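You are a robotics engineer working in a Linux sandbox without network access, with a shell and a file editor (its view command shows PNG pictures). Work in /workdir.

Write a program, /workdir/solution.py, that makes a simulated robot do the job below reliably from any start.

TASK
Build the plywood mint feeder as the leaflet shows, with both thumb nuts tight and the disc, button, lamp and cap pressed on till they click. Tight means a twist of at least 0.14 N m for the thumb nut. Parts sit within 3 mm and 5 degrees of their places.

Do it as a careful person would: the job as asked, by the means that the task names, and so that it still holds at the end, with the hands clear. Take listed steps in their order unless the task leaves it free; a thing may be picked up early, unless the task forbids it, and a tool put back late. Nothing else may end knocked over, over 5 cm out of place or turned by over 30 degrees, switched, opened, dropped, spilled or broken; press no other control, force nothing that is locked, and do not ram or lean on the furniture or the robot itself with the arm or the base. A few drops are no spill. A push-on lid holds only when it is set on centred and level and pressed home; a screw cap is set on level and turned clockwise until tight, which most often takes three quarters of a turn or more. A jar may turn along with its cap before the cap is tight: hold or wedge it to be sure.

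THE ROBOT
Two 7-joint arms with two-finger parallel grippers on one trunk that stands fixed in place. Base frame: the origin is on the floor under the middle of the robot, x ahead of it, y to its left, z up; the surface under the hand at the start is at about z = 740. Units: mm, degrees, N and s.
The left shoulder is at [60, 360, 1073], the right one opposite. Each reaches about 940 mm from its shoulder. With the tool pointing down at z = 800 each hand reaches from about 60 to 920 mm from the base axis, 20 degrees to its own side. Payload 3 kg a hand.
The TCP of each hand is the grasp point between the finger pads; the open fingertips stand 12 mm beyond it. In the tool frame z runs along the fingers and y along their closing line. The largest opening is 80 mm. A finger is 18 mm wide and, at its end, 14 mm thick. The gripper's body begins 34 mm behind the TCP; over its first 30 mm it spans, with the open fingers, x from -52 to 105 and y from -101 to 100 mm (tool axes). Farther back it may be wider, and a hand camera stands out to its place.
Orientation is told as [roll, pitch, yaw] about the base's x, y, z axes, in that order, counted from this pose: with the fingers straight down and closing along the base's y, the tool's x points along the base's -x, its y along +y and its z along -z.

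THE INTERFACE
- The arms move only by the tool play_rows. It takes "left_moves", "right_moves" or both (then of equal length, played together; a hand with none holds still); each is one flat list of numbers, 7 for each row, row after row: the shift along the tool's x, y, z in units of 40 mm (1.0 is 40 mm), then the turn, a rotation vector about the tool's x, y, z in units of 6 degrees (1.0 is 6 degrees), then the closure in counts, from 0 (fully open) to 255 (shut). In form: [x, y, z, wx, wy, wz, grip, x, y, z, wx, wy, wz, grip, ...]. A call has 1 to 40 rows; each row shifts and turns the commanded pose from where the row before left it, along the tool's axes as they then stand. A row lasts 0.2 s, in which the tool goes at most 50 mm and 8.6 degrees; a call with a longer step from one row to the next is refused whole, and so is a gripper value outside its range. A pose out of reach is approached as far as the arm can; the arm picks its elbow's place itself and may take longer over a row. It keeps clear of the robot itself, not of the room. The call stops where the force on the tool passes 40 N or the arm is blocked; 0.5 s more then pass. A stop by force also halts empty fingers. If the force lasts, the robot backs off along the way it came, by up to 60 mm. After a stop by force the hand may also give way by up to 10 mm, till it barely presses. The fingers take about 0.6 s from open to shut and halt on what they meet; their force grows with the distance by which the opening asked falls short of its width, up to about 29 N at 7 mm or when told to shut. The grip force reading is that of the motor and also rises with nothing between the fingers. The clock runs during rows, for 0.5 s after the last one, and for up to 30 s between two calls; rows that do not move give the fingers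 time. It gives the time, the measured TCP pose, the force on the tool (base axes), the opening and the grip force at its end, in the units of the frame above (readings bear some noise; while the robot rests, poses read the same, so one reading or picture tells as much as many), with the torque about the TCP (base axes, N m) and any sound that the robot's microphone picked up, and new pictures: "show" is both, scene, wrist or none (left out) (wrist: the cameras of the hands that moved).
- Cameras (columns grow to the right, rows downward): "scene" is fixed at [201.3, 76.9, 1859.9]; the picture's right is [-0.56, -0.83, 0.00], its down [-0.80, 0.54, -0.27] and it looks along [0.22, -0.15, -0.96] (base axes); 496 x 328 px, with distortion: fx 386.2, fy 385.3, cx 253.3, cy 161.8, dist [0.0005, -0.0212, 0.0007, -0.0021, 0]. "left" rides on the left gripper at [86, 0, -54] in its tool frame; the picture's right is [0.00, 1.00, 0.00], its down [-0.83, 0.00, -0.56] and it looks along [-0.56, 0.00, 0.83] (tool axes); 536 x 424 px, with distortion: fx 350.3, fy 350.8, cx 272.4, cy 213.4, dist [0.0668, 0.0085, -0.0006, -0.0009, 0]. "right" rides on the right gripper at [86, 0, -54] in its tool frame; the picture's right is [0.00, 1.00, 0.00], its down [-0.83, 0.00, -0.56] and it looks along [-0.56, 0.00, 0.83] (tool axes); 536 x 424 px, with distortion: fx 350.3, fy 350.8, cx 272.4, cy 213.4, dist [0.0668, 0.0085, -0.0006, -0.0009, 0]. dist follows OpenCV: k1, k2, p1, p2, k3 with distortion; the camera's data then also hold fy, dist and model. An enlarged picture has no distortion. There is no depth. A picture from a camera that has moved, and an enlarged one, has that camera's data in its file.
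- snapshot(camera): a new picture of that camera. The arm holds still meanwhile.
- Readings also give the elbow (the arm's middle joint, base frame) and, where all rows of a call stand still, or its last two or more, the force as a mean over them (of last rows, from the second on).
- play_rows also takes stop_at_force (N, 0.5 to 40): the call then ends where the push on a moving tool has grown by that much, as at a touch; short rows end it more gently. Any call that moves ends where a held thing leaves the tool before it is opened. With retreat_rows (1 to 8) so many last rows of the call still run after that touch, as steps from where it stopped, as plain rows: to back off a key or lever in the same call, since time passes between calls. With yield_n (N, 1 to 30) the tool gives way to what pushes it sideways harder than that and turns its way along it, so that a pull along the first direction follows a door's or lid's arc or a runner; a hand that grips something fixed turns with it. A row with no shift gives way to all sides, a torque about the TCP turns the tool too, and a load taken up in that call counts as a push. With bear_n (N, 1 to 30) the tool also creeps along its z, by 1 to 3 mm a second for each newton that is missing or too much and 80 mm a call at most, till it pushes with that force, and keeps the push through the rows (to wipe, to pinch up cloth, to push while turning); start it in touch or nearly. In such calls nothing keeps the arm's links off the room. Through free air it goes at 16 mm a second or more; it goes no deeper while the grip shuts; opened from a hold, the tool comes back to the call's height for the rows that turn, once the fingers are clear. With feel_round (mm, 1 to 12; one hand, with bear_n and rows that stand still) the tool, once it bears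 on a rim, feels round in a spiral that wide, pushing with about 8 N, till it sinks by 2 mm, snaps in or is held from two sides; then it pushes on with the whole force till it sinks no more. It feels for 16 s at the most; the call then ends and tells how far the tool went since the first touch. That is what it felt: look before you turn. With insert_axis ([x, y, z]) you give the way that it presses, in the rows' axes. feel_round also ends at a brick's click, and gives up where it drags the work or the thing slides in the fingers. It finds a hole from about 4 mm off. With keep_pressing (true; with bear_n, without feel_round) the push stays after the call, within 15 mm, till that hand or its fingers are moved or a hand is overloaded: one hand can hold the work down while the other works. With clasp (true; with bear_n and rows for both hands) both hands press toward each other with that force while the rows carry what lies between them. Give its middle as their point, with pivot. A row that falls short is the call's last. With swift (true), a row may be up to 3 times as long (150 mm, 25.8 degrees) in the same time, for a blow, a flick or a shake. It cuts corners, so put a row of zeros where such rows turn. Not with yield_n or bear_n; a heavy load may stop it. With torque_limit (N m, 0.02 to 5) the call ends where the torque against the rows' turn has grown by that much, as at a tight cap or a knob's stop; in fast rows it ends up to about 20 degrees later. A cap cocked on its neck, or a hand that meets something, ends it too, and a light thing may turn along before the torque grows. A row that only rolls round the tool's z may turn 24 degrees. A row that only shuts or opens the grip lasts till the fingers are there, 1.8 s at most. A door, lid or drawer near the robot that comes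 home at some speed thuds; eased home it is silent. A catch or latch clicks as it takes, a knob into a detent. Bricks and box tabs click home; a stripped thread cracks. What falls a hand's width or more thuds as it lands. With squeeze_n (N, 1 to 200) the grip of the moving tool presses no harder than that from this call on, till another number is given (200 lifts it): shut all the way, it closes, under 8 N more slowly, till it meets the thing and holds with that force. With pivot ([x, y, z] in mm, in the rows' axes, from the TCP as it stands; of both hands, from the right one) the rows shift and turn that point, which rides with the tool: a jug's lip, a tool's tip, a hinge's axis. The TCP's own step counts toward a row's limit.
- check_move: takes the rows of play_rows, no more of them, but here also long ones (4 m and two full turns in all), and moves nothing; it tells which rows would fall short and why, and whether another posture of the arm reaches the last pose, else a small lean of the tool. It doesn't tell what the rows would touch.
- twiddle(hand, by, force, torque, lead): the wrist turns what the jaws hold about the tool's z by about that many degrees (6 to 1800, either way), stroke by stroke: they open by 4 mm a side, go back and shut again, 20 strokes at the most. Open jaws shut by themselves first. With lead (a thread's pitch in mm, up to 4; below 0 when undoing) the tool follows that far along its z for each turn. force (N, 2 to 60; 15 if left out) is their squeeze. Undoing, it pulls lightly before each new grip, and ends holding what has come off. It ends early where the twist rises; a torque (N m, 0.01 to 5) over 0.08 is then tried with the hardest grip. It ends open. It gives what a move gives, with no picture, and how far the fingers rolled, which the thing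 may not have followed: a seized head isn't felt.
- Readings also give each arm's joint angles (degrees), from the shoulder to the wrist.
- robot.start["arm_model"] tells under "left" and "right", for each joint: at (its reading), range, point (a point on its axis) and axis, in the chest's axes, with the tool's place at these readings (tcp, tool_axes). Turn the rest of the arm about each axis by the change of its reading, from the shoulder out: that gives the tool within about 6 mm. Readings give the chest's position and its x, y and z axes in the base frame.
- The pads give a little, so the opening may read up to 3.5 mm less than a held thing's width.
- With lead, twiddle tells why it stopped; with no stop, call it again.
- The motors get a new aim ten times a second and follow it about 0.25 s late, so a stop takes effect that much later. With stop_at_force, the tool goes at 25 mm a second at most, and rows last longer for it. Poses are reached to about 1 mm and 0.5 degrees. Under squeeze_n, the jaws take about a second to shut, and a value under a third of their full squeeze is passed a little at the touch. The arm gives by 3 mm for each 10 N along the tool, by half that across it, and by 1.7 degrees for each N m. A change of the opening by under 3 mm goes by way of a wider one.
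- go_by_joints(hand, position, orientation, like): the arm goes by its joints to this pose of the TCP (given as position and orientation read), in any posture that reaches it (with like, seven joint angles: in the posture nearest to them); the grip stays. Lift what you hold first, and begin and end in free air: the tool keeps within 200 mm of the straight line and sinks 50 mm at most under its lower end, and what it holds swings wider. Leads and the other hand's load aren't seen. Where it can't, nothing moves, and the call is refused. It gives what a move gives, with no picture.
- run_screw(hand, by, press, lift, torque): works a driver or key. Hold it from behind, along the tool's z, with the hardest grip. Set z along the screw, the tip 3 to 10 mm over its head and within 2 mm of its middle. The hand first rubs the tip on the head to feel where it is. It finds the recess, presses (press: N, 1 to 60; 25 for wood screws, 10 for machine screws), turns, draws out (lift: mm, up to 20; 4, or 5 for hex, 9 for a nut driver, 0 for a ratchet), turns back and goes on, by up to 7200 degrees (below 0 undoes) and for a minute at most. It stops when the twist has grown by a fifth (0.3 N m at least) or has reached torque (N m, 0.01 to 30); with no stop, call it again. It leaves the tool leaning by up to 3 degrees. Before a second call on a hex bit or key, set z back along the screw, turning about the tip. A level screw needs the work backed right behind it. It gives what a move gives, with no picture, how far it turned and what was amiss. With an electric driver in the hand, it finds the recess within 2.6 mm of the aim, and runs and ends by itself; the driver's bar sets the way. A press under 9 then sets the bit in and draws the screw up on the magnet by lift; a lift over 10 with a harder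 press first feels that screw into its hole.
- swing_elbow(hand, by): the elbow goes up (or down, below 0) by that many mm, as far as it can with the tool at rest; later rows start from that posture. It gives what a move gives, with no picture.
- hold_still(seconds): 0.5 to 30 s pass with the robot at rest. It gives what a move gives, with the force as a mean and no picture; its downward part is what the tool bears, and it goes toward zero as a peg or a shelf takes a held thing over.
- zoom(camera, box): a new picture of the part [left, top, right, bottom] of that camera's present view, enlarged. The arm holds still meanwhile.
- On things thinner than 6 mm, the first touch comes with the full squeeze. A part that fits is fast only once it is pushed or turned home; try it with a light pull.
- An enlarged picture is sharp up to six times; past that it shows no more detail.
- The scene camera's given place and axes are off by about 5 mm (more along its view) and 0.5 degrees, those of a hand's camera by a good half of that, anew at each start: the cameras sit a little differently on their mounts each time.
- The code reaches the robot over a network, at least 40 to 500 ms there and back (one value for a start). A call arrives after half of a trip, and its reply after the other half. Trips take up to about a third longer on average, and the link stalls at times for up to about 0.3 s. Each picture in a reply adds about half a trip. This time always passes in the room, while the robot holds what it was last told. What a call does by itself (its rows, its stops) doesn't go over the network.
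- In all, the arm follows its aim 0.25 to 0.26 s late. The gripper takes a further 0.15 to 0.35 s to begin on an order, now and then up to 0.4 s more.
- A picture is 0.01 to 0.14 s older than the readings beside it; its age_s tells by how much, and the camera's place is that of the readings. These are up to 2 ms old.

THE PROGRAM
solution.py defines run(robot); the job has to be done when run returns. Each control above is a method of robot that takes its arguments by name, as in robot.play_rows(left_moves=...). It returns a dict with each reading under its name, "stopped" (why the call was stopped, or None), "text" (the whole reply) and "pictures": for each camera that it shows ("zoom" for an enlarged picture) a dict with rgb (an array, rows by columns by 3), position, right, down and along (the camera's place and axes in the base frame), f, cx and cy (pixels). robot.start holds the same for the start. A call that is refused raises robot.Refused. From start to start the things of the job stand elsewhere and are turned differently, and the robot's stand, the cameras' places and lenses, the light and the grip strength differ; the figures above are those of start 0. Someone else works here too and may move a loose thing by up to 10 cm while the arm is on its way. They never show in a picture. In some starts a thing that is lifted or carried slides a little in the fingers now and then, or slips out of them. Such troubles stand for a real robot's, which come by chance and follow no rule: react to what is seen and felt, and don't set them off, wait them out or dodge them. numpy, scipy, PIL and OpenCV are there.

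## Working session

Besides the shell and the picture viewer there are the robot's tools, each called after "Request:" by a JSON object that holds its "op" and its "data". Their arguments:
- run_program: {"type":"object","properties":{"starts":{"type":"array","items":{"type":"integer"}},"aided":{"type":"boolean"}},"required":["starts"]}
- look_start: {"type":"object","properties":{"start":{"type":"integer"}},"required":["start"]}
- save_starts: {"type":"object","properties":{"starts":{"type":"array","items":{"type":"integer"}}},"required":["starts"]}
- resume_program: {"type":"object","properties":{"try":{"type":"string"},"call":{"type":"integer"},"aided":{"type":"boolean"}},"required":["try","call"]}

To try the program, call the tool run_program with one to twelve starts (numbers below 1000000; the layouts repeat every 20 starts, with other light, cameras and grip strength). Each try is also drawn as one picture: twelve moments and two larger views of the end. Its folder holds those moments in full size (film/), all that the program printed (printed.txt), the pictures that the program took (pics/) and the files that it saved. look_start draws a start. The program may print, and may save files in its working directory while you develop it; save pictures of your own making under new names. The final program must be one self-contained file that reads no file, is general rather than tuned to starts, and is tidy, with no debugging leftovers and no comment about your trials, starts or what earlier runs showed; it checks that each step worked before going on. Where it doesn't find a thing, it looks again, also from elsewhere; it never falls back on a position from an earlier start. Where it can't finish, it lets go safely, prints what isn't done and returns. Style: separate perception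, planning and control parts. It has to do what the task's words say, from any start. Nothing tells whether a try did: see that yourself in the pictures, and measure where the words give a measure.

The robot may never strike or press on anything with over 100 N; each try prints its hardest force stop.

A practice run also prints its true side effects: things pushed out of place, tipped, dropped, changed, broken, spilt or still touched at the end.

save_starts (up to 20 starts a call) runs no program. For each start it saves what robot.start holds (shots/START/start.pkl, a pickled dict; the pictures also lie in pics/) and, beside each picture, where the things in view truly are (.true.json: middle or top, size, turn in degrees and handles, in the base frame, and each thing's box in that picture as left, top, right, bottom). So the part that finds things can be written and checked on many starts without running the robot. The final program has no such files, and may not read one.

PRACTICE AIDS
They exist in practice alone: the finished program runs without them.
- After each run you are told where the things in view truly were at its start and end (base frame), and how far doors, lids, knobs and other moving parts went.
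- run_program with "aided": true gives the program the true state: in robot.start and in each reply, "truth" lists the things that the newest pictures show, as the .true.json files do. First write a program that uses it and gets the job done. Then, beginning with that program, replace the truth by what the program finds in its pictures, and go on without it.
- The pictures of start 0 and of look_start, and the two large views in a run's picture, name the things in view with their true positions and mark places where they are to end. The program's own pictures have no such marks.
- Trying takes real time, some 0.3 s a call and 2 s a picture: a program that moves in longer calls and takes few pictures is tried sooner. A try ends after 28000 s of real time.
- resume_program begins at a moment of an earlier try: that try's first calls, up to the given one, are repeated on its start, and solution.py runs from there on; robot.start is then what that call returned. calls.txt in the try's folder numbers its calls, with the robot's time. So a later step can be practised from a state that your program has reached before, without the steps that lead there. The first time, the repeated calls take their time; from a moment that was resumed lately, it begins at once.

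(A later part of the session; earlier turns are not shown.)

```bash
cd /workdir && cat vw.py t27.py t60.py sh.py ed.py dev.py | head -220
```

```text
# load a saved view: lv(run folder, k)
import os;os.environ['OMP_NUM_THREADS']=os.environ['OPENBLAS_NUM_THREADS']='1'
import core,dbg,sys,glob
from core import *
def folder(r):
    return r if '/' in r else glob.glob('/workdir/runs/%03d_start%s'%(int(r.split('_')[0]),r.split('_')[1]))[0]
def lv(r,k,cams=None):
    d=dbg.load('%s/v%03d.pkl'%(folder(r),k));c=Camera.__new__(Camera);vars(c).update(d['cam'][d['side']])
    if cams: c=cams[d['side']]
    p=dict(d['pic']);p['rgb']=cv2.imdecode(p['rgb'],1);v=View(p,c,d['width']);v.d=d
    return v,[Thing(a,T) for a,T,_ in d['things']]
def table(r):
    v,_=lv(r,22);cams={}
    for s in SIGN: cams[s]=Camera.__new__(Camera);vars(cams[s]).update(v.d['cam'][s])
    return Table([lv(r,k,cams)[0] for k in range(1,13)],v.d['table'])
if __name__=='__main__':
    ims=[]
    for a in sys.argv[1:]:
        r,ks,*kind=a.split(':')
        for k in ks.split(','):
            v,W=lv(r,int(k));sel=[t for t in W if not kind or t.kind in kind[0].split(',')]
            if kind and '+' in kind[0]:
                t=min([t for t in W if t.kind==kind[0].split(',')[0]],key=lambda t:norm(t.middle-v.tool[:3,3]));print(k,fit(t,[v],[o for o in W if o is not t],(2,.5,2,1,3,2),v.tool),untwist(inv(v.tool)@t.T@DOWN))
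            im=dbg.overlay(core,v,sel,W,k=1);cv2.putText(im,'%s v%s'%(r,k),(4,16),0,.55,(0,255,255),1);ims.append(im)
    dbg.sheet(ims,3 if len(ims)!=4 else 2,'/workdir/v/a.png')
from vw import *
import time
def scene_of(r,k):
    v,W=lv(r,k);sc=Scene(table(r));sc.things=W;todo=list(STEPS);base=[t for t in W if t.kind=='base'][0]
    for t,(_,_,f) in zip(W,v.d['things']):
        if f and t is base: sc.seats[t]=np.eye(4)
        elif f:
            S=inv(base.T)@t.T;st=min([s for s in STEPS if s.kind==t.kind],key=lambda s:norm(s.seat[:3,3]-S[:3,3]));sc.seats[t]=st.seat@pose(yaw=yaw_of(S))
    return sc
if __name__=='__main__':
    sc=scene_of('20_43',94);p=sc.loose('spacer')[0];print(p.T);step=STEPS[14]
    around=Surroundings(sc.without(p),sc.table.height)
    G=grips('spacer',STEEP);print(len(G),[(round(180-tilt_of(g.T)),g.depth) for g in G])
    for g in G[:20]:
        tool=p.T@g.T;print(np.round(tool[2,:3],2),around.near(p.middle).room(tool,18))
# regression of locate on logged triples
from t27 import *
import re
half=int(sys.argv[1])
logs=sorted(glob.glob('runs/02[1-9]*/log.txt'))
for f in logs[half::2]:
    r=os.path.dirname(f);L=open(f).read().split('\n')
    for i in [i for i,l in enumerate(L) if '= locate(' in l]:
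        m=[re.search(r'sight_feeder\(view(\d+)',l) for l in L[max(0,i-6):i]];m=[x for x in m if x]
        if not m or '[3], [' not in L[i]: continue
        k=int(m[-1].group(1));kind=re.search(r'locate\((\w+)',L[i]).group(1)
        g=re.search(r'\[3\], \[([^]]*)\], ([\d.]+)',L[i])
        if not g: continue
        near=np.array(g.group(1).split(),float);len_=float(g.group(2))
        sc=scene_of(r,k+2);V=[lv(r,k+j)[0] for j in range(3)]
        was=np.array(re.search(r'locate\(\w+\((\S+ \S+ \S+)',L[i]).group(1).split(),float)
        res=np.array(re.search(r'-> \w+ \((\S+ \S+ \S+)',L[i]).group(1).split(),float)
        c=[t for t in sc.loose(kind)]
        c=[t for t in c if min(norm(t.T[:3,3]-res),norm(t.middle-near))<45] or ([t for t in c] if len(c)==KIT[kind]-sum(t.kind==kind for t in sc.seats) and len(c)==1 else [])
        p=c[0] if c else Thing(kind,np.eye(4))
        ok=sc.locate(p,V,near,len_);old='True' in L[i].split('->')[1][:7]
        print(r[5:],k,kind,len_,'old',old,res if old else '','new',ok,(p.T[:3,3].round(1),round(tilt_of(p.T))) if ok else '','SAME' if ok==old and (not ok or norm(p.T[:3,3]-res)<3) else 'DIFF',flush=True)
import re,sys
from vw import folder
r,start,n=sys.argv[1:4];nth=int(sys.argv[4]) if len(sys.argv)>4 else 0;back=int(sys.argv[5]) if len(sys.argv)>5 else 0
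L=open(folder(r)+'/log.txt').read().split('\n')
i=[k for k,l in enumerate(L) if start in l][nth]
for l in L[i-back:i+int(n)]:
    if re.match(r' *(! (take|seat|set_down|relocate|carry_out|hand_over|make_way) |> let_go|> release|< closer|= relays|tool goal)',l): continue
    l=re.sub(r'\[\d+\], \[\d+\], Table| M\[[^]]*\]| cpu[\d.]+| j7 -?\d+|\'|stop_at_','',l.strip());l=re.sub(r'= (sight\w*|locate)\((\w+)\([^)]*\)',r'\1 \2',l);print(re.sub(' +',' ',l)[:180])
def sub(p,*pairs):
    p='/workdir/src/'+{'a':'a_geometry','b':'b_models','c':'c_perception','d':'d_search','e':'e_scene','f':'f_planning','g':'g_control','h':'h_task'}[p]+'.py' if len(p)==1 else p
    s=open(p).read()
    for a,b in zip(pairs[::2],pairs[1::2]):
        if isinstance(a,tuple):
            assert s.count(a[0])==1,(p,a,s.count(a[0]));i=s.index(a[0]);j=s.index(a[1],i) if a[1] else len(s);s=s[:i]+b+s[j:]
        else: assert s.count(a)==1,(p,a,s.count(a));s=s.replace(a,b)
    open(p,'w').write(s)
# ---- development wrapper ----
import sys,os,time,pickle,traceback
np.set_printoptions(precision=2,suppress=True,linewidth=250)
_NAMES={'feeder base':'base','side wall':'wall','cross brace':'brace','servo plate':'plate','controller board':'board','block battery':'battery','catch dish':'dish','hopper bridge':'bridge','feeder deck':'deck','servo':'servo','spacer':'spacer','hopper tube':'tube','start button':'button','pilot lamp':'lamp','thumb nut':'nut','pocket disc':'disc','hopper cap':'cap','leaflet':'leaflet'}
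class _D: n=0;depth=0;f=None;B=None;truth=[];t0=time.time();k=0;clock=0;cpu=0
def _log(*a):
    print('  '*_D.depth+' '.join(str(x) for x in a),file=_D.f,flush=True)
def _p(T): return '(%.1f %.1f %.1f y%.1f t%.1f)'%(*T[:3,3],yaw_of(T),tilt_of(T))
def _s(x):
    if isinstance(x,Thing): return x.kind+_p(x.T)
    if isinstance(x,Step): return 'step:'+x.kind
    if isinstance(x,Transfer): return 'way[%s %s w%.0f gap%.0f room%.1f c%.1f lean%.0f %s]'%(x.part.kind,x.side,x.grip.width,x.gap,x.room,x.cost,180-tilt_of(x.taken),_p(x.goal) if x.goal is not None else '')
    if isinstance(x,Hand): return x.side
    if isinstance(x,View): return 'view%d'%getattr(x,'k',-1)
    if isinstance(x,np.ndarray): return _p(x) if x.shape==(4,4) else str(x) if x.size<7 else 'arr'
    if isinstance(x,(list,tuple)): return '[%d]'%len(x) if len(x)>2 or (x and not isinstance(x[0],(Transfer,View))) else '['+','.join(map(_s,x))+']'
    if isinstance(x,(float,np.floating)): return '%.2f'%x
    if isinstance(x,(int,str,bool,np.bool_)) or x is None: return str(x)
    return type(x).__name__
def _true(t):
    c=[(norm(np.array(o['centre'])-t.middle),o) for o in _D.truth if _NAMES.get(o['name'])==t.kind and 'centre' in o]
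    if not c: return ''
    d,o=min(c,key=lambda a:a[0]);return 'belief-truth %s yaw %.1f'%(t.middle-o['centre'],wrap(yaw_of(t.T)-o.get('yaw',0),180))
class _Spy:
    def __init__(s,r): s.r=r;s.start=r.start;s.Refused=r.Refused
    def __getattr__(s,k):
        f=getattr(s.r,k)
        def g(**a):
            _D.n+=1;r=f(**a)
            if r.get('truth'): _D.truth=r['truth']
            _D.clock=r.get('clock',_D.clock)
            x=[l for l in r.get('text','').split('\n') if l and not l.startswith(('clock','left_','right_','chest','stops so far','left joints','right joints','stopped in row'))]
            if k in('zoom','snapshot') or 'every row is in reach' in r.get('text',''): return r
            o={q:v for q,v in a.items() if not q.endswith('_moves')};t=''
            for side in SIGN:
                if side+'_position' in r and (side+'_moves' in a or a.get('hand')==side):
                    t+=' %s%d %s F%s M%s w%.1f j7 %.0f'%(side[0].upper(),len(a.get(side+'_moves',[]))//7,np.array(r[side+'_position']),np.array(r[side+'_contact_force']),np.array(r[side+'_moment']),r[side+'_width'],r[side+'_joint angles'][6])
            st=r.get('stopped') or ''
            _log('#%d %.0fs %s'%(_D.n,_D.clock,k.replace('play_rows','')),t,o or '','TOUCH' if 'asked' in st else ('STOP '+st[:160]) if st else '',r.get('heard',''),' | '.join(l for l in x if 'truth' not in l and not l.startswith('stopped'))[:260])
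            return r
        return g
def _trace(c,name,after=None):
    f=getattr(c,name) if c else globals()[name]
    def g(*a,**k):
        t=time.process_time();n=_D.n
        head='%s(%s)'%(name,', '.join([_s(x) for x in a[1 if c else 0:]]+[_s(x) for x in k.values()]))
        if after is None: _log('>',head)
        _D.depth+=1
        try: r=f(*a,**k)
        except Exception as e: _D.depth-=1;_log('!',name,type(e).__name__,e);raise
        _D.depth-=1
        if after: _log('=',head,'->',_s(r),after(a,r),'cpu%.1f'%(time.process_time()-t))
        elif r is not None and not isinstance(r,Hand): _log('<',name,_s(r))
        return r
    setattr(c,name,g) if c else globals().__setitem__(name,g)
for _n in 'get_bearings survey find_feeder seek look_round hand_over take set_down relocate seat let_go make_way attempt withdraw check_walls confirm closer'.split(): _trace(Builder,_n)
for _n in 'grasp insert screw release take_over'.split(): _trace(Hand,_n)
for _n in 'sight sight_held sight_fitted locate'.split(): _trace(Scene,_n,lambda a,r:_p(a[1].T)+' '+_true(a[1]))
for _n in 'glimpse oddities mark_bumps'.split(): _trace(Scene,_n,lambda a,r:str(np.round(r)) if r else '')
for _n in 'sight_feeder seek_feeder'.split(): _trace(Scene,_n,lambda a,r:_s(a[0].reference)+' '+_true(a[0].reference))
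for _n in 'take_stock sketch'.split(): _trace(Scene,_n,lambda a,r:''.join('\n      %s %s'%(_s(t),_true(t)) for t in a[0].things)+'\n missing %s'%a[0].missing())
_trace(None,'find',lambda a,r:'%s match %.2f'%(_s(r.thing),r.match))
_trace(None,'calibrate',lambda a,r:str([h.camera.error for h in _D.B.hands.values()]))
_trace(None,'find_fallen',lambda a,r:'%s match %.2f edges %.2f'%(_s(r.thing),r.match,r.edges))
for _n in 'relocations blockers shiftings'.split(): _trace(None,_n,lambda a,r:'')
_follow=Hand.follow
def _f(h,rows,stopped):
    A=h.aim
    for r in rows: A=A@twist(r[:6]*ROW)
    _D.inn.append((h.side,len(rows),bool(stopped),A,h.tool,h.doubt));_D.post.append((_D.n,h.side,h.tool,h.reading('joint angles'),h.reading('elbow')));_follow(h,rows,stopped)
_D.inn=[];_D.post=[];Hand.follow=_f
_ins=Hand.insert
def _in(h,seat,*a):
    _log('tool goal',(seat@inv(h.load.T))[:3,3]-h.bias);return _ins(h,seat,*a)
Hand.insert=_in
_view=Hand.view
def _v(h,picture):
    v=_view(h,picture);_D.k+=1;v.k=_D.k;sc=_D.B.scene
    pic=dict(picture);pic['rgb']=cv2.imencode('.png',np.asarray(picture['rgb']))[1]
    pickle.dump(dict(pic=pic,side=h.side,width=h.width,cam={s:dict(vars(o.camera),lens=None) for s,o in _D.B.hands.items()},things=[(t.kind,t.T,t in sc.seats) for t in sc.things] if sc else [],table=_D.B.table,truth=_D.truth,call=_D.n),open('v%03d.pkl'%_D.k,'wb'))
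    return v
Hand.view=_v
_init=Builder.__init__
def _i(b,r): _init(b,r);_D.B=b
Builder.__init__=_i
_run=run
def run(robot):
    _D.f=open('log.txt','w');cv2.setNumThreads(1)
    try: _run(_Spy(robot))
    except Exception: traceback.print_exc(file=_D.f);_D.f.flush();print(traceback.format_exc()[-700:])
    pickle.dump(_D.inn,open('inn.pkl','wb'));pickle.dump((robot.start['arm_model'],_D.post),open('post.pkl','wb'))
    print('calls',_D.n,'clock %.0f real %.0f cpu %.0f'%(_D.clock,time.time()-_D.t0,time.process_time()))
```

```bash
cd /workdir && cat src/f_planning.py
```

```text
# ======================================================================================
# Planning: reach, clearance and ways through the air
# ======================================================================================

SIGN = {"left": 1, "right": -1}
HOVER = 60.0
TABLE_GAP = 1.0
AMPLE = 2.5
# How far apart the hands keep before and after one takes a part from the other.
APART = 90.0
# How far the middle of the forearm, and that of its bulge, keep from things.
BULGE = 70.0
# The sine of the steepest slope that the fingers' closing line may have when they pick a part up.
ASKEW = 0.4


def shoulder(side):
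    return np.array([60.0, 360.0 * SIGN[side], 1073.0])


def heading(T, side):
    """The hand's turn about the vertical, counted so that it stays within the wrist's range, and its lean."""
    _, _, z, w = Rotation.from_matrix((T @ DOWN)[:3, :3]).as_quat()
    yaw = np.degrees(2 * np.arctan2(z, w))
    x, y, _ = T[:3, 3] - 207 * T[:3, 2] - shoulder(side)
    middle = np.degrees(np.arctan2(y, x)) - 45 * SIGN[side]
    return np.r_[middle + wrap(yaw - middle), untwist(pose(yaw=-yaw) @ T @ DOWN)[3:5]]


def line(start, goal, side, step=45.0, bent=False):
    """Poses, one for each row, on the way between two poses: straight, or bent round the shoulder."""
    a, b = (np.r_[T[:3, 3], heading(T, side)] for T in (start, goal))
    centre = complex(*shoulder(side)[:2])
    first, last = (complex(*v[:2]) - centre for v in (a, b))
    length = norm((b - a)[:3])
    if bent:
        length = np.hypot(abs(np.log(last / first)) * max(abs(first), abs(last)), b[2] - a[2])
    n = max(length / step, (abs(b[3] - a[3]) + norm((b - a)[4:])) / 8)
    shares = np.r_[0.4, np.ones(max(0, int(np.ceil(n - 0.8)))), 0.4] if n > 0.4 else np.ones(1)
    shares = np.cumsum(shares) / shares.sum()
    between = a + np.outer(shares, b - a)
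    if bent:
        curve = centre + first * (last / first) ** shares
        between[:, :2] = np.c_[curve.real, curve.imag]
    return [pose(*v[:4]) @ twist([0, 0, 0, v[4], v[5], 0]) @ DOWN for v in between]


def posture(T, side):
    """Wrist and forearm of an arm with its elbow up, and its strain: 0 at ease, over 1 out of reach."""
    flange = T[:3, 3] - 207 * T[:3, 2] - shoulder(side)
    back = unit(-flange * [1, 1, 0])
    for _ in range(3):
        back = unit(back - (back @ T[:3, 2]) * T[:3, 2])
        wrist = flange + 88 * back
        span = np.clip(norm(wrist), 100, 718)
        out = unit(wrist)
        along = (span ** 2 + 326.6 ** 2 - 392.7 ** 2) / (2 * span)
        elbow = along * out + np.sqrt(max(326.6 ** 2 - along ** 2, 0)) * unit(UP - out[2] * out)
        straight = unit(wrist - elbow)
        ahead = unit(out * [1, 1, 0])
        forearm = 0.978 * straight - 0.21 * unit(ahead - (ahead @ straight) * straight)
        back = -forearm
    back = unit(wrist - flange)
    bend = np.degrees(np.arccos(np.clip(forearm @ T[:3, 2], -1, 1))) * np.sign(0.05 - back @ ahead)
    roll = SIGN[side] * np.degrees(np.arctan2(back @ T[:3, 1], back @ T[:3, 0]))
    strain = max(0, (260 - norm(wrist)) / 42, (norm(wrist) - 660) / 45, (10 - bend) / 35, (bend - 140) / 25,
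                 (abs(wrap(roll + 45)) - 125) / 27)
    return wrist + shoulder(side), forearm, strain


def crossing(T, side):
    """The price of reaching far over to the other arm's side."""
    return max(0, -SIGN[side] * T[1, 3] - 100) / 100


def bulge(T, side):
    """The middle of the bulge on the inner side of the forearm's end, if the elbow follows the hand's lean."""
    flange = T[:3, 3] - 207 * T[:3, 2]
    inward = SIGN[side] * np.cross(flange - shoulder(side), UP)
    axis = unit(inward - (inward @ T[:3, 2]) * T[:3, 2])
    return flange + 88 * SIGN[side] * np.cross(T[:3, 2], axis) + 85 * axis


def hand_boxes(width, gap=0):
    """Boxes (x, y and the front z in the tool's frame) that enclose the hand, each going back for ever.

    With a gap, they enclose the fingers on their whole way from that opening to the width.
    """
    inner, outer = width / 2, max(width, gap) / 2
    fingers = [(-9, 9, inner, outer + 14, 12), (-10, 10, inner, outer + 20, -4), (-11, 11, inner, outer + 26, -14)]
    body = [(-21, 21, -101, 101, -34), (-52, 0, -18, 18, -43), (70, 106, -14, 14, -46), (0, 106, -14, 14, -70),
            (-46, 46, -46, 46, -90), (-88, 88, -88, 88, -115)]
    return np.array(fingers + [(a, b, -d, -c, z) for a, b, c, d, z in fingers] + body, np.float32)


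def clearance(tool, boxes, points, far, rising=False):
    """The least distance, as far as it matters, between the points and the boxes on a tool that may rise from there."""
    to_tool = np.float32(inv(tool))
    x, y, z = to_tool[:3, :3] @ np.float32(points).T + to_tool[:3, 3:]
    slopes = np.float32(rising * tool[2, :2] / tool[2, 2] if rising else (0, 0))

    def beside(value, slope, low, high, front):
        passing = value + slope * np.maximum(front - z, 0)
        share = 1 / np.hypot(1, slope)
        if slope > 0:
            return np.maximum((low - passing) * share, value - high)
        return np.maximum(low - value, (passing - high) * share)

    half = np.where(z < far - 43, np.float32(106), np.float32(21))
    near = (z < 12 + far) & (beside(x, slopes[0], -half, half, 12) < far) & (beside(y, slopes[1], -101, 101, 12) < far)
    x, y, z = x[near], y[near], z[near]
    x0, x1, y0, y1, front = boxes.T[..., None]
    outside = beside(x, slopes[0], x0, x1, front), beside(y, slopes[1], y0, y1, front), z - front
    return float(np.sqrt(sum(np.maximum(d, 0) ** 2 for d in outside).min(initial=far ** 2)))


def lowest(tool, boxes):
    x, y, z = tool[2, :3]
    return tool[2, 3] + ((boxes[:, :2] * x).min(1) + (boxes[:, 2:4] * y).min(1) + boxes[:, 4] * z).min()


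def hand_cloud():
    boxes = [*hand_boxes(80), *hand_boxes(0)[:3], (-70, 70, -70, 70, -170), (-70, 70, -70, 70, -230)]
    return np.array([(x, y, z) for x0, x1, y0, y1, z in boxes
                     for x in np.linspace(x0, x1, int((x1 - x0) / 25) + 2)
                     for y in np.linspace(y0, y1, int((y1 - y0) / 25) + 2)])


HAND_CLOUD = hand_cloud()


@functools.lru_cache(None)
def hand_surface(width, gap):
    """Points close together on the faces of the hand's boxes."""
    faces = []
    for x0, x1, y0, y1, front in hand_boxes(width, gap):
        back, step = (front - 22, 3.0) if front > -20 else (front - 70, 8.0)
        faces.append(Solid(box(x1 - x0, y1 - y0, (x0 + x1) / 2, (y0 + y1) / 2), back, front, "hand").cloud(step))
    return np.vstack(faces)


class Roof:
    """The heights above which a hand travels.

    An empty hand keeps clear of unknown things of the kit's size as well.  Once all the loose things are known,
    a load is carried lower, with a wide berth round each of them.
    """

    CELL = 10.0
    SIZE = (200, 260)

    def __init__(self, things, table, loose=None):
        self.known = self.relief(things, table, 2)
        self.high = np.maximum(self.known, table + 90) + 20
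        self.low = self.high if loose is None else np.maximum(self.known, self.relief(loose, table + 15, 6)) + 20

    def cells(self, points):
        return tuple(np.clip(np.int32((points[:, :2] + [500, 1300]) / self.CELL), 0, np.array(self.SIZE) - 1).T)

    def relief(self, things, floor, berth):
        """For each cell, the top of the highest of these things within a berth of so many cells."""
        tops = np.full(self.SIZE, floor, np.float32)
        for thing in things:
            np.maximum.at(tops, self.cells(thing.cloud), thing.cloud[:, 2])
        return cv2.dilate(tops, np.ones((2 * berth + 1, 2 * berth + 1)))

    def lift(self, tool, load=()):
        """By how much a hand with these points of a load would have to rise to be clear."""
        points = apply(tool, np.vstack([HAND_CLOUD, *load]))
        return ((self.low if load else self.high)[self.cells(points)] - points[:, 2]).max()

    def forearm_lift(self, tool, side):
        """By how much the end of the forearm would have to rise to be clear."""
        points = bulge(tool, side) + list(itertools.product((-45, 0, 45), (-45, 0, 45), [-BULGE]))
        return (self.known[self.cells(points)] - points[:, 2]).max()

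    def skims(self, tool, load=()):
        """Whether a hand with these points of a load is close to a known thing."""
        points = apply(tool, np.vstack([HAND_CLOUD, *load]))
        return (self.known[self.cells(points)] + 5 > points[:, 2]).any()

    def flight(self, start, goal, side, load=()):
        """Poses, one for each row, on a way up, round the shoulder above everything, and down."""
        if norm((goal - start)[:2, 3]) < 10 and norm(untwist(inv(start) @ goal)[3:]) < 6:
            return line(start, goal, side)
        across = [start, *line(start, goal, side, 35 if load else 45, bent=True)]
        straight = np.array([T[2, 3] for T in across])
        needed = straight + [max(self.lift(T, load), self.forearm_lift(T, side)) for T in across]
        heights = np.maximum(straight, needed.max())
        if load:
            needed[[0, -1]] = np.maximum(needed, straight)[[0, -1]]
            rows = np.arange(len(across))
            slopes = needed - 30 * np.maximum(abs(rows - rows[:, None]) - 1, 0)
            heights = np.maximum(slopes.max(1), straight.min())
        across = [shifted(T, rise * UP) for T, rise in zip(across, heights - straight)]
        return line(start, across[0], side) + across[1:] + line(across[-1], goal, side)


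def parking(side, table):
    return pose(340, 640 * SIGN[side], table + 310) @ DOWN


def camera_stand(x, y, z, pitch):
    """The tool's pose that puts its camera at a place."""
    tool = pose(pitch=pitch) @ DOWN
    return shifted(tool, np.array([x, y, z]) - apply(tool, MOUNT))


def sweep_poses(table, close):
    """Pairs of poses from which the two hands see the whole table between them."""
    rows = [(600, 410, 20), (370, 410, 34)] if not close else [(560, 300, 10), (470, 300, 30), (340, 300, 34)]
    across = np.linspace(90, 470, 4 if close else 3)
    return [{"left": camera_stand(x, y, table + z, pitch), "right": camera_stand(x, y - 560, table + z, pitch)}
            for k, (x, z, pitch) in enumerate(rows) for y in across[::(-1) ** k]]


def viewpoints(point, distance, side, mount, roof, lean=20):
    """Poses, in the order of the wrist's turn, from which a hand looks at a point."""
    found = []
    for yaw in range(0, 360, 20):
        tool = pose(yaw=yaw, pitch=lean) @ DOWN
        camera = tool @ mount
        tool = shifted(tool, point - apply(camera, (0, 0, distance)))
        tool = shifted(tool, -camera[:3, 2] * max(0, roof.lift(tool)))
        if posture(tool, side)[2] < 0.5 and roof.lift(tool) < 10:
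            found.append(tool)
    return sorted(found, key=lambda tool: heading(tool, side)[0])


class Surroundings:
    """What the hand must not touch: the table and some things on it."""

    def __init__(self, things, table):
        self.table = table
        self.points = np.vstack([np.zeros((0, 3))] + [thing.cloud for thing in things])
        self.points = self.everything = np.float32(self.points[self.points[:, 2] > table + 1])

    def near(self, point):
        """The same, but with the hand's points cut down to those it could meet when it works at this point."""
        part = copy.copy(self)
        radius = norm(self.points[:, :2] - point[:2], axis=1)
        height = self.points[:, 2] - self.table
        part.points = self.points[radius < np.minimum(160 + 1.5 * height, 330)]
        return part

    def room(self, tool, width, gap):
        """The clearance of a hand that comes straight down to a pose and shuts there; 0 if too near the table."""
        boxes = hand_boxes(width, gap)
        if min(lowest(tool, boxes[:6]) - TABLE_GAP, lowest(tool, boxes[6:]) - 4) < self.table:
            return 0.0
        return clearance(tool, boxes, self.points, 8.0, rising=True)

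    def reach_cost(self, tool, side):
        """The price of an arm's way down to a pose; endless if it cannot, or if its forearm would touch."""
        wrist, forearm, strain = posture(tool, side)
        if strain <= 1:
            strain = max(strain, *(posture(shifted(tool, height * UP), side)[2] for height in (HOVER, 2 * HOVER)))
        end = bulge(tool, side)
        if strain > 1 or end[2] < self.table + BULGE:
            return np.inf
        high = self.everything[self.everything[:, 2] > min(wrist[2], end[2]) - BULGE]
        beside = wrist + np.clip((high - wrist) @ forearm, -300, 0)[:, None] * forearm
        if any((norm(high - middle, axis=1) < BULGE).any() for middle in (beside, end)):
            return np.inf
        return 2 * strain + crossing(tool, side)


# ======================================================================================
# Planning: grips and transfers
# ======================================================================================

class Grip:
    """A way to hold a part: the tool's pose in the part's frame, and the width between the pads.

    The width may turn out other by the play.  For some openings of the fingers, gaps tells how much room they have
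    beside the part.
    """

    def __init__(self, shape, T, width, depth, cost, play=3.0):
        self.T, self.width, self.depth, self.cost, self.play = T, width, depth, cost, play
        self.gaps = {}
        if clearance(T, hand_boxes(width + 1), shape, 1.0) > 0.2:
            beside = shape[apply(inv(T), shape)[:, 2] < 12]
            self.gaps = {gap: clearance(T, hand_boxes(gap)[[0, 3]], beside, 8.0)
                         for gap in np.minimum(width + np.array([5, 8, 12]), 80)}


ANY_WAY = range(0, 180, 15)
# For each part: the middle of the grip, the headings of the closing line, the width and a price.
HOLDS = {
    "dish": [((0, 0, 13), ANY_WAY, 51.8, 0)],
    "battery": [*[((0, 1.5 + y, 13), [0], 26, abs(y) / 12) for y in (-12, 0, 12)], ((0, 0, 12), [90], 48, 3)],
    "board": [((0, 0, 6.5), [90], 44.6, 0), ((-1, 0, 1.5), [0], 70, 2), ((-28, 0, 10.5), [0], 15.8, 5),
              ((-28, 0, 7), [90], 11.8, 4)],
    "wall": [((0, 0, 63), [0], 6, 0), ((0, -32, 78), [0], 6, 1), ((0, 32, 78), [0], 6, 1)],
    "brace": [((x, 0, 22), [90], 6, abs(x) / 30) for x in (-25, 0, 25)],
    "plate": [*[((x, 0, 4.8), [90], 42.2, abs(x) / 30) for x in (-25, 0, 25)],
              *[((x, 0, 4.8), [0], 41.5, 2) for x in (-41.25, 41.25)]],
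    "servo": [((0, 0, 34.5), [90], 19.6, 0), ((0, 0, 28), [0], 53, 3)],
    "deck": [((x, y, 30), [np.degrees(np.arctan2(y, x)) + turn], 4.7, abs(turn) / 20)
             for x, y in STUDS for turn in (-20, 0, 20)],
    "button": [((0, 0, 28), ANY_WAY, 15.8, 0), ((0, 0, 19.5), [0], 19.6, 3)],
    "lamp": [((0, 0, 26), ANY_WAY, 15.8, 0), ((0, 0, 19.5), [0], 19.6, 3)],
    "disc": [((0, 0, 13), ANY_WAY, 21.9, 0)],
    "spacer": [((0, 0, 18), ANY_WAY, 12.9, 0)],
    "bridge": [*[((0, y, 4.8), [0], 40.1, abs(y) / 30) for y in (-25, 0, 25)],
               *[((0, y, 4.8), [90], 58, 1.5) for y in (-40, 40)]],
    "nut": [((0, 0, 9), ANY_WAY, 19.6, 0)],
< truncated lines 311-356 >
...tan(np.radians(abs(tilt)))] if manners == SLANTED and kind in FLAT_SIDED else []
            for depth in (3, 6, 8.5, *corner):
                T = pose(*middle, turn, tilt) @ DOWN @ pose(aside, 0, -depth)
                cost = price + min(abs(tilt), 30) / 8 + (depth - 3 + abs(aside)) / 10 + (depth > 8.5)
                found.append(Grip(shape, T, width, depth, cost))
    return usable(found)


def pinches(part):
    """The grips from above on a fallen part, whichever way it lies."""
    found, down = [], -part.T[2, :3]
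    for middle, headings, width, price in PINCHES.get(part.kind, ()):
        for heading, sign in itertools.product(headings, (1, -1)):
            closing = sign * (UP if heading is None else pose(yaw=heading)[:3, 0])
            along = unit(down - (down @ closing) * closing)
            for lean, depth in itertools.product((0, -20, 20), (6, 8.5, 10.2)) if abs(down @ closing) < ASKEW else ():
                T = frame(middle, np.c_[np.cross(closing, along), closing, along]) @ pose(pitch=lean) @ pose(z=-depth)
                found.append(Grip(part.shape, T, width, depth, price + abs(lean) / 10 + depth / 10))
    return usable(found)


def clutches(part):
    """Rough grips from above across a part at any heading, in which it may turn as the fingers shut."""
    found, cloud = [], part.cloud
    places = [part.middle] + [apply(part.T, middle) for middle, *_ in PINCHES.get(part.kind, ())]
    for k, place in enumerate(places):
        heights = cloud[norm((cloud - place)[:, :2], axis=1) < 20, 2]
        if not len(heights) or any(norm((place - other)[:2]) < 10 for other in places[:k]):
            continue
        tips = max(heights.min() + 1.3, (heights.min() + heights.max()) / 2 - 5, heights.max() - 18)
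        for yaw, lean in itertools.product(range(0, 360, 15), range(-45, 46, 15)):
            tool = pose(*place[:2], tips, yaw, lean) @ DOWN
            tool = tool @ pose(9 * np.sign(tool[2, 0]) * bool(lean), 0, -12)
            x, y, z = apply(inv(tool), cloud).T
            across = y[(abs(x) < 12) & (z < 13)]
            if len(across) and np.ptp(across) < 72:
                T = inv(part.T) @ tool @ pose(y=(across.min() + across.max()) / 2)
                price = 6 + (abs(lean) + np.ptp(across) + norm((place - part.middle)[:2])) / 15
                found.append(Grip(part.shape, T, np.ptp(across), 10.2, price, np.inf))
    return usable(found)


class Transfer:
    """A plan: one hand takes a part by a grip, with its fingers so wide open, and brings it to a goal.

    It takes the part from where it lies, or out of the other hand at the end of a transfer that comes before.
    """

    def __init__(self, part, side, grip, gap, room, cost, goal=None, before=None):
        self.part, self.side, self.grip, self.gap = part, side, grip, gap
        self.room, self.cost, self.goal, self.before = room, cost, goal, before
        self.taken = (before.goal if before else part.T) @ grip.T

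    def to(self, goal, cost=0.0):
        return Transfer(self.part, self.side, self.grip, self.gap, self.room, self.cost + cost, goal)

    def resembles(self, other):
        """At how many of its two ends this plan holds the hand much as another does."""
        ends = (self.taken, other.taken), (self.goal @ self.grip.T, other.goal @ other.grip.T)
        own = sum(norm(untwist(inv(a) @ b)) < 25 for a, b in ends) * (self.side == other.side)
        return own + (self.before.resembles(other) if self.before else 0)


def room_cost(room):
    return 4 / room if room >= 1 else np.inf


def takings(part, choice, around):
    """The ways to take a part where it is by a choice of grips, as transfers without a goal."""
    near = around.near(part.middle)
    for grip in choice:
        tool = part.T @ grip.T
        if abs(tool[2, 1]) > ASKEW or tool[2, 2] > -0.4 or near.room(tool, grip.width, min(grip.gaps)) < 1:
            continue
        rooms = {gap: near.room(tool, grip.width, gap) for gap in grip.gaps}
        cost, gap = min((room_cost(room) + room_cost(grip.gaps[gap]) / 2, gap) for gap, room in rooms.items())
        for side in SIGN:
            total = grip.cost + cost + 10 * abs(tool[2, 1]) + near.reach_cost(tool, side)
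            if total < np.inf:
                yield Transfer(part, side, grip, gap, rooms[gap], total)


def transfers(ways, goals, around):
    """The ways of taking a part that also bring it to one of the goals, the best first."""
    near = around.near(goals[0][:3, 3])
    found, known = [], {}
    for way, goal in itertools.product(ways, goals):
        tool, width = goal @ way.grip.T, way.grip.width
        key = way.side, width, *np.round(tool[:3].ravel(), 1)
        if key not in known:
            known[key] = near.reach_cost(tool, way.side)
            known[key] += known[key] < np.inf and room_cost(near.room(tool, width, width + 6))
        if known[key] < np.inf:
            found.append(way.to(goal, known[key] + tilt_of(goal) / 4))
    return sorted(found, key=lambda transfer: transfer.cost)


def meetings(first, second, roof, table):
    """The best few poses of a part in the air at which two hands can both hold it, each with its price."""
    tools = {way.side: way.grip.T for way in (first, second)}
    across = unit(tools["right"][:3, 2] - tools["left"][:3, 2])
    ahead = unit(np.cross(across, [0.3, 0.5, 0.8]))
    between = inv(frame(first.grip.T[:3, 3], np.c_[ahead, across, np.cross(ahead, across)]))
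    found = []
    for x, yaw, roll, pitch in itertools.product((420, 520), (-25, 0, 25), (-20, 0, 20), range(0, 360, 20)):
        T = pose(x, 0, table + 280, yaw, 0, roll) @ pose(pitch=pitch) @ between
        hands = {side: T @ tool for side, tool in tools.items()}
        if all(hand[2, 2] < 0.1 for hand in hands.values()):
            strain = max(posture(hand @ pose(z=-back), side)[2] for side, hand in hands.items() for back in (0, APART))
            if strain < 1 and all(roof.lift(hand) < 0 for hand in hands.values()):
                lean = sum(hand[2, 2] + 1 for hand in hands.values())
                found.append((2 * strain + (abs(yaw) + abs(roll)) / 50 + lean, T))
    return sorted(found, key=lambda meeting: meeting[0])[:2]


def relays(part, goals, things, table):
    """The transfers in which one hand picks up a fallen part and the other takes it over to one of the goals."""
    around = Surroundings(things, table)
    firsts = sorted(takings(part, pinches(part), around), key=lambda way: way.cost)[:40]
    offered = [Transfer(part, side, grip, gap, AMPLE, grip.cost + room_cost(grip.gaps[gap]) / 2)
               for grip in grips(part.kind, STRAIGHT) + grips(part.kind, SLANTED)
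               for gap in [sorted(grip.gaps)[len(grip.gaps) // 2]]
               for side in SIGN if any(way.side != side for way in firsts)]
    seconds = {}
    for way in transfers(offered, goals, around):
        seconds.setdefault((way.side, way.grip), way)
    found, roof = [], Roof(things, table)
    for first in firsts:
        cloud = apply(first.grip.T, hand_surface(first.grip.width, first.grip.width + 8))
        pairs = []
        for second in [way for way in seconds.values() if way.side != first.side][:60]:
            room = clearance(second.grip.T, hand_boxes(second.grip.width, second.gap), cloud, 12.0)
            pairs += [(first.cost + second.cost + 20 / room, second)] if room > 2 else []
        for cost, second in sorted(pairs, key=lambda pair: pair[0])[:2] if len(found) < 80 else ():
            for price, T in meetings(first, second, roof, table):
                found.append(Transfer(part, second.side, second.grip, second.gap, first.room, cost + price,
                                      second.goal, first.to(T)))
    return sorted(found, key=lambda way: way.cost)


def rehearsal(tool, way, roof, handing_over=False):
    """A few poses along the whole of a transfer, for the arm to check."""
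    path = []
    for goal, in_the_air in (way.taken, way.before), (way.goal @ way.grip.T, handing_over):
        clear = goal @ pose(z=-APART) if in_the_air else shifted(goal, HOVER * UP)
        flight = roof.flight(tool, clear, way.side)
        path += [flight[k] for k in np.unique(np.linspace(0, len(flight) - 1, 14).astype(int))] + [goal, clear]
        tool = clear
    return path


def seatings(scene, part, step, things):
    """The transfers that bring a part to its seat among these things."""
    others = [thing for thing in things if thing is not part]
    around = Surroundings(others, scene.table.height)
    goals = [scene.goal(step, turn) for turn in step.turns]
    found = []
    for manners in (STRAIGHT, SLANTED)[:1 if step.end == "screw" else 2] if tilt_of(part.T) < 50 else ():
        if not found or found[0].cost > 5:
            found += transfers(takings(part, grips(part.kind, manners), around), goals, around)
            found.sort(key=lambda way: way.cost)
    if not found and not part.upright and part.kind in RACKED:
        return relays(part, goals, others, scene.table.height)
    return found


def feeder_before(scene, step):
    """The fixtures and the feeder as they will stand when a step is due."""
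    built = [Thing(earlier.kind, scene.goal(earlier)) for earlier in STEPS[:STEPS.index(step)]]
    return [*scene.without(*scene.loose(), *scene.seats), scene.fitted("base"), *built]


def any_takings(part, around):
    """The ways to take a part by ever more awkward grips, till one of them has ample room."""
    room = 0.0
    for manners in (STRAIGHT, SLANTED, GLANCING) * int(tilt_of(part.T) < 50) + (STEEP,) * (not part.upright):
        for way in takings(part, grips(part.kind, manners), around) if room < AMPLE else ():
            room = max(room, way.room)
            yield way


def room_later(scene, part, step):
    """How much room the hand will have to take a part when its step is due, as far as it matters."""
    room = 0.0
    for way in any_takings(part, Surroundings(feeder_before(scene, step), scene.table.height)):
        room = max(room, way.room)
        if room >= AMPLE:
            break
    return room


def free_spots(scene, part, sides):
    """Places on the bare table in reach of one of these hands and well away from everything, the nearest first."""
    table = scene.table
    cells, space = table.cells[::6, ::6].reshape(-1, 3), table.space[::6, ::6].ravel()
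    size = norm(np.ptp(part.shape, axis=0)[:2]) / 2
    cells = cells[(space > size + 15) & table.holds(cells, size + 30)]
    apart = cKDTree(np.vstack([thing.cloud[:, :2] for thing in scene.without(part)])).query(cells[:, :2])[0] - size
    cost = norm(cells - part.middle, axis=1) - 4 * np.minimum(apart, 80)
    usable = (apart > 25) & (norm((cells - scene.reference.T[:3, 3])[:, :2], axis=1) > 220)
    usable &= np.any([abs(norm((cells - shoulder(side))[:, :2], axis=1) - 500) < 160 for side in sides], axis=0)
    spots = []
    for cell in cells[usable][cost[usable].argsort()]:
        if all(norm(cell - spot) > 70 for spot in spots):
            spots.append(cell)
    return spots[:10]


def relocations(scene, part, step, things):
    """The transfers that stand a part upright on a free spot, from where it can be fitted when its step is due."""
    others = [thing for thing in things if thing is not part]
    around = Surroundings(others, scene.table.height)
    then = others if part.kind == scene.due.kind else feeder_before(scene, step)
    ways = sorted(any_takings(part, around), key=lambda way: way.cost)[:30]
    leans = [(0, 0)] if part.upright else itertools.product(range(-14, 15, 7), (0, 3))
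    rests_on = [pose(z=drop - apply(pose(roll=lean), part.shape)[:, 2].min(), roll=lean) for lean, drop in leans]
    direct = free_spots(scene, part, SIGN) if ways else []
    relayed = [] if part.upright else [spot for side in SIGN for spot in free_spots(scene, part, [side])[:2]]
    for k, spot in enumerate(direct + relayed if part.kind not in RACKED else ()):
        goals = [pose(*spot, yaw) for yaw in range(0, 360, 30)]
        if k < len(direct):
            found = transfers(ways, [goal @ rest for goal in goals for rest in rests_on], around)
        else:
            found = relays(part, goals, others, scene.table.height)
        for way in found:
            way.cost += (way.goal[2, 3] - spot[2]) / 3
        for yaw in list({round(yaw_of(way.goal)): 0 for way in found})[:1 if part.kind in ROUND else 6]:
            if seatings(scene, Thing(part.kind, pose(*spot, yaw)), step, then):
                return [way for way in found if part.kind in ROUND or round(yaw_of(way.goal)) == yaw]
    return []


def next_moves(scene, part, step, things):
    """The transfers that bring a part to its seat, or that stand it up if it needs that first."""
    return (seatings if part.upright or part.kind in RACKED else relocations)(scene, part, step, things)


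def settled(kind, T):
    """The pose in which a part comes to rest on the level if it is let go there at this pose."""
    rest = max(rests(kind), key=lambda rest: rest[2, :3] @ T[2, :3])
    if kind in ROUND and 50 < tilt_of(T) < 130:
        return T
    axes = Rotation.align_vectors([UP], [T[:3, :3] @ rest[2, :3]])[0].as_matrix() @ T[:3, :3]
    level = Thing(kind, frame(T[:3, 3], axes))
    return shifted(level.T, (Thing(kind, T).cloud[:, 2].min() - level.cloud[:, 2].min()) * UP)


def shiftings(scene, part, step):
    """The transfers that put a part down as it lies, but on a free spot from where it can be taken further."""
    others = scene.without(part)
    around = Surroundings(others, scene.table.height)
    choice = [grip for manners in (STRAIGHT, SLANTED, GLANCING, STEEP) for grip in grips(part.kind, manners)]
    ways = sorted(takings(part, choice + pinches(part) + clutches(part), around), key=lambda way: way.cost)[:30]
    rest = shifted(part.T, -np.r_[part.middle[:2], part.cloud[:, 2].min()])
    spots = free_spots(scene, part, SIGN)[:4] if ways else ()
    for drop, spot, yaw in itertools.product((0, 8), spots, range(0, 360, 90)):
        goal = pose(*spot, yaw) @ rest
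        found = transfers(ways, [shifted(goal, drop * UP)], around)
        if found and next_moves(scene, Thing(part.kind, settled(part.kind, goal)), step, others):
            return found
    return []


def blockers(scene, part, step):
    """The fewest loose parts that have to go for a part to be brought to its seat, or stood up."""
    def free(*gone):
        return next_moves(scene, part, step, scene.without(*gone))

    def distance(other):
        return min(norm(other.cloud - point, axis=1).min() for point in (part.middle, scene.goal(step)[:3, 3]))

    near = sorted((other for other in scene.loose() if other is not part and other.kind not in RACKED
                   and distance(other) < 160), key=distance)
    if not near or not free(*near):
        return []
    for other in near[::-1]:
        if free(*(each for each in near if each is not other)):
            near.remove(other)
    return near
```

```bash
cd /workdir && cat src/g_control.py
```

```text
# ======================================================================================
# Control
# ======================================================================================

ROW = np.array([40.0, 40.0, 40.0, 6.0, 6.0, 6.0])
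# The twists tried on a thumb nut, from the highest that the fingers can give down to one that is still tight.
TWISTS = (0.22, 0.185, 0.16)
# The force with which the hand feels round for a hole, and the places tried one by one where that is too much.
FEELING = 8
PECKS = [(0, 0)] * 3 + [(0.7 * np.cos(angle), 0.7 * np.sin(angle)) for angle in np.radians([0, 180, 60, 240, 120, 300])]


class Setback(Exception):
    """Something has not gone as planned, and the step has to be taken up afresh."""


class Obstruction(Setback):
    """The fingers have met something on their way to a part."""


class Load:
    """A part in the hand: its pose in the tool's frame, where it came from, and its width between the pads."""

    def __init__(self, part, T, width):
        self.part, self.T, self.origin, self.width = part, T, part.T, width

    @property
    def cloud(self):
        return apply(self.T, self.part.shape)


class Hand:
    """One arm with its gripper and its camera."""

    def __init__(self, robot, side, readings):
        self.robot, self.side, self.readings = robot, side, readings
        self.camera = Camera(readings, side)
        self.roll_range = readings["arm_model"][side]["range"][6]
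        self.closure, self.gap = 0, 80.0
        self.bias = np.zeros(3)
        self.load = None
        self.sounds = ""
        self.aim, self.doubt = self.tool, 1.0

    def reading(self, name):
        return np.array(self.readings[f"{self.side}_{name}"])

    @property
    def tool(self):
        return shifted(tool_pose(self.readings, self.side), self.bias)

    @property
    def width(self):
        return float(self.reading("width"))

    @property
    def holding(self):
        return self.load is not None and self.width > max(self.load.width - 4, 1.5)

    @property
    def roll_left(self):
        """How far the wrist can still turn clockwise."""
        angle = self.reading("joint angles")[6]
        return self.roll_range[1] - angle if self.side == "right" else angle - self.roll_range[0]

    def rows(self, path):
        steps = [untwist(inv(a) @ b) for a, b in zip([self.aim] + path, path)]
        return [[*map(float, v / ROW), self.closure] for v in steps]

    def moves(self, rows):
        return {self.side + "_moves": [number for row in rows for number in row]}

    def follow(self, rows, stopped):
        """Keeps track of the commanded pose, round which the measured one scatters by the motors' steps."""
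        for row in rows:
            self.aim = self.aim @ twist(row[:6] * ROW)
            self.doubt += 0.02 + norm(row[:3]) / 50
        off = untwist(inv(self.aim) @ self.tool)
        gain = 1.0 if stopped or norm(off[:3]) > 2.5 or norm(off[3:]) > 1 else self.doubt / (self.doubt + 1)
        self.aim, self.doubt = self.aim @ twist(gain * off), gain

    def send(self, rows, **options):
        """Plays rows; tells whether they ended at a touch that the options asked for."""
        for first in range(0, len(rows), 40):
            try:
                reply = self.robot.play_rows(**self.moves(rows[first:first + 40]), **options)
            except self.robot.Refused as refusal:
                raise Setback(str(refusal)) from refusal
            self.readings.update(reply)
            self.sounds += reply.get("heard", "")
            stopped = reply["stopped"]
            self.follow(rows[first:first + 40], stopped)
            if self.load and not self.holding:
                raise Setback(f"the {self.load.part.kind} has left the {self.side} hand")
            touched = stopped and ("asked" in stopped or "force" in stopped and "stop_at_force" in options)
            if stopped and not touched and "feel_round" not in options:
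                raise Setback(stopped)
            if stopped:
                return True
        return False

    def can_follow(self, path):
        return "every row is in reach" in self.robot.check_move(**self.moves(self.rows(path)))["text"]

    def move(self, *goals, step=25.0, **options):
        goals = [self.aim, *goals]
        path = [T for a, b in zip(goals, goals[1:]) for T in line(a, b, self.side, step)]
        return self.send(self.rows(path), **options)

    def rise(self, height, **options):
        return self.move(shifted(self.aim, height * UP), **options)

    def settle(self, goal, within):
        """Goes to a pose by touch, then takes out what the motors have left of the way; tells whether it touched."""
        touched = self.move(goal, stop_at_force=4)
        for _ in range(2):
            if not touched and norm(apply(inv(goal), self.tool[:3, 3])[:2]) > within:
                touched = self.move(self.aim @ inv(self.tool) @ goal, stop_at_force=4)
        return touched

    def arrived(self, goal):
        off = untwist(inv(goal) @ self.tool)
        return norm(off[:3]) < 4 and norm(off[3:]) < 2

    def fly(self, goal, roof, gap=80.0):
        """Goes to a pose by a way above everything, and by touch where it comes down close to things."""
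        self.gap = self.gap if self.load else gap
        self.set_opening(0 if self.load else gap)
        load = [self.load.cloud] if self.load else []
        for _ in range(2):
            path = [self.aim, *roof.flight(self.aim, goal, self.side, load)]
            while len(path) > 1 and roof.skims(path[-1], load):
                path.pop()
            self.send(self.rows(path[1:]))
            if self.arrived(path[-1]) and roof.skims(goal, load) and self.move(goal, stop_at_force=7):
                self.rise(25)
                raise Setback(f"the {self.side} hand has touched something on its way down")
            if self.arrived(goal):
                return
        raise Setback(f"the {self.side} arm does not reach its goal")

    def wait(self, rows=1, **options):
        return self.send([[0.0] * 6 + [self.closure]] * rows, **options)

    def set_opening(self, width):
        """The fingers go to this width in the next rows."""
        self.closure = int(np.clip(round(255 * (1 - width / 80)), 0, 255))

    def view(self, picture):
        view = View(picture, self.camera, self.width)
        change = 0.3 * (view.tool[:3, 3] - self.tool[:3, 3])
        self.bias, self.aim = self.bias + change, shifted(self.aim, change)
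        if self.load:
            self.load.part.T = view.tool @ self.load.T
        return view

    def look(self, points=None):
        """A picture, enlarged to the part of the view that holds these points."""
        lens = self.camera.lens
        size = np.array(lens["rgb"].shape[1::-1], float)
        if points is not None:
            local = apply(inv(self.tool @ self.camera.mount @ twist(self.camera.error)), points)
            pixels = np.clip(local[:, :2] / np.maximum(local[:, 2:], 1) * lens["f"] + [lens["cx"], lens["cy"]], 0, size)
            half = size / 2 * max(((np.ptp(pixels, axis=0) + 40) / size).max(), 1 / 4)
            if half[0] < 0.45 * size[0]:
                centre = np.clip((pixels.min(0) + pixels.max(0)) / 2, half, size - 1 - half)
                corners = [float(v) for v in (*(centre - half), *(centre + half))]
                return self.view(self.robot.zoom(camera=self.side, box=corners)["pictures"]["zoom"])
        return self.view(self.robot.snapshot(camera=self.side)["pictures"][self.side])

    def close_on(self, part, grip, goal, touched):
        """Shuts the fingers on a part if they have come near enough to the pose of the grip."""
        off = apply(inv(goal), self.tool[:3, 3]) * [1, 0, 1]
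        if norm(off) > max(2.0 if touched else 3.0, 10 - grip.depth):
            raise (Obstruction if touched else Setback)(f"the fingers do not get to the {part.kind}")
        if touched:
            self.move(self.aim @ pose(z=-0.7))
            off = apply(inv(goal), self.tool[:3, 3]) * [1, 0, 1]
        self.closure = 255
        self.wait()
        if not max(grip.width - 1.5 - grip.play, 1.5) < self.width < grip.width + grip.play:
            raise Setback(f"the fingers do not close on the {part.kind} as they should")
        self.load = Load(part, shifted(inv(grip.T), -off), self.width)

    def grasp(self, part, grip, table):
        """Comes down on a part from above, grips it and lifts it clear."""
        goal = part.T @ grip.T
        within = 1 if grip.depth < 10 else 0.6
        spare = lowest(goal, hand_boxes(grip.width)[:6]) - table - 0.7
        height = np.clip(part.cloud[:, 2].max() + 17 - goal[2, 3], 0, HOVER - 20)
        touched = self.settle(shifted(goal, height * UP), 1.0)
        for _ in range(3):
            if not touched and not -within < goal[2, 3] - self.tool[2, 3] < min(within, spare):
                touched = self.rise(goal[2, 3] - self.tool[2, 3] + 0.3 * (spare < within), step=2, stop_at_force=5)
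        self.close_on(part, grip, goal, touched)
        if self.rise(30, stop_at_force=12):
            raise Setback(f"the {part.kind} is caught")

    def take_over(self, giver, grip):
        """Comes along its fingers at the part in the other hand, and takes it from there."""
        part, origin = giver.load.part, giver.load.origin
        goal = giver.tool @ giver.load.T @ grip.T
        try:
            self.close_on(part, grip, goal, self.settle(goal @ pose(z=-30), 0.7) or self.settle(goal, 1.0))
        except Setback:
            self.back_off(self.gap)
            raise
        self.load.origin = origin
        giver.back_off(giver.width + 8)

    def open(self, width):
        self.load = None
        self.set_opening(width)
        self.wait()

    def back_off(self, width):
        """Lets go and draws back along the fingers."""
        self.open(width)
        self.move(self.aim @ pose(z=-APART), step=20)

    def release(self):
        """Lets go and rises clear."""
        self.open(self.width + 8 if self.load else self.gap)
        self.rise(HOVER, step=15)

    def insert(self, seat, entry, pushes, click=False, ledge=None):
        """Lowers the held part onto a seat, by touch, and tells whether it has gone home.

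        A part that catches is lined up again.  After that it feels round for the hole if it may be pushed hard
        enough for that, and is otherwise tried a little to each side.
        """
        goal = seat @ inv(self.load.T)
        feeling = pushes[0] == FEELING
        self.sounds = ""

        def gap():
            return self.tool[2, 3] - goal[2, 3]

        def home():
            return "snap" in self.sounds if click else gap() < 1.2

        def askew():
            points = apply(self.load.T, [(0, 0, 0)]) if self.load.part.kind in ROUND else self.load.cloud
            return norm((apply(self.tool, points) - apply(goal, points))[:, :2], axis=1).max()

        def peck(level, aside):
            if not self.settle(shifted(goal, (level + 2.5) * UP + seat[:3, :2] @ aside), 0.5):
                self.rise(-gap() - 3, step=2, stop_at_force=4)

        def push(force):
            if not home():
                self.rise(-max(gap(), 0) - 1.5 - 0.35 * force, step=2 if gap() > 4 else 1, stop_at_force=force)

        for aside in PECKS[:3] if feeling else PECKS:
            peck(entry, aside)
            if not entry - 1.6 < gap() < entry + 3 or feeling and askew() < 0.5:
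                break
        for along in (0, 0.7, -0.7, 1.4, -1.4):
            if ledge and abs(gap() - ledge) < 3:
                peck(ledge + 0.5, (along, 0))
        for force in pushes:
            push(force)
            if feeling and force == FEELING and not home() and np.clip(0.45 * entry, 2.5, 4.5) < gap() < entry + 3:
                self.wait(2, bear_n=FEELING, feel_round=2.5)
                push(4)
        return home() if click else gap() < np.clip(0.45 * entry, 2.2, 4.5)

    def screw(self, seat):
        """Spins the held nut down its stud, stroke by stroke, and tightens it; tells whether it is tight."""
        def rolls(angle, count):
            return [[0, 0, 0, 0, 0, angle / 6, self.closure]] * int(np.clip(count, 0, 40))

        def regrip(stroke):
            self.set_opening(self.load.width + 8.5)
            rows = rolls(0, 1) + self.rows([pose(*axis, heading(self.aim, self.side)[0]) @ DOWN])
            rows += rolls(-24, (stroke - self.roll_left) // 24)
            self.closure = 255
            self.send(rows + rolls(0, 1) + [[0, 0, 0.02, 0, 0, 0, 255]])

        axis = np.r_[apply(self.tool, self.load.T[:3, 3])[:2], seat[2, 3] + 18.5]
        self.send(rolls(-24, (170 - self.roll_left) // 24))
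        for limit in TWISTS:
            for _ in range(13):
                if self.send(rolls(24, (self.roll_left - 20) // 24), torque_limit=0.08):
                    break
                regrip(300)
            else:
                return False
            regrip(150)
            self.rise(-1.5, stop_at_force=5)
            reached = self.send(rolls(1.5, 30), torque_limit=limit)
            if reached and self.send(rolls(1, 15), torque_limit=max(0.8 * limit, 0.15)):
                return "crack" not in self.sounds
            regrip(300)
        return False


def look_together(hands, goals, roof):
    """Brings both hands to their goals at once and returns what their cameras see there."""
    rows = []
    for hand in hands:
        hand.closure = 0
        goal = shifted(goals[hand.side], max(0, roof.lift(goals[hand.side])) * UP)
        rows.append(hand.rows(roof.flight(hand.aim, goal, hand.side)))
    count = max(map(len, rows)) + 1
    for first in range(0, count, 40):
        moves = {}
        for hand, own in zip(hands, rows):
            moves.update(hand.moves((own + [[0] * 7] * count)[first:min(first + 40, count)]))
        reply = hands[0].robot.play_rows(**moves, show="wrist")
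        hands[0].readings.update(reply)
    for hand in hands:
        hand.follow([], True)
    return [hand.view(reply["pictures"][hand.side]) for hand in hands]
```

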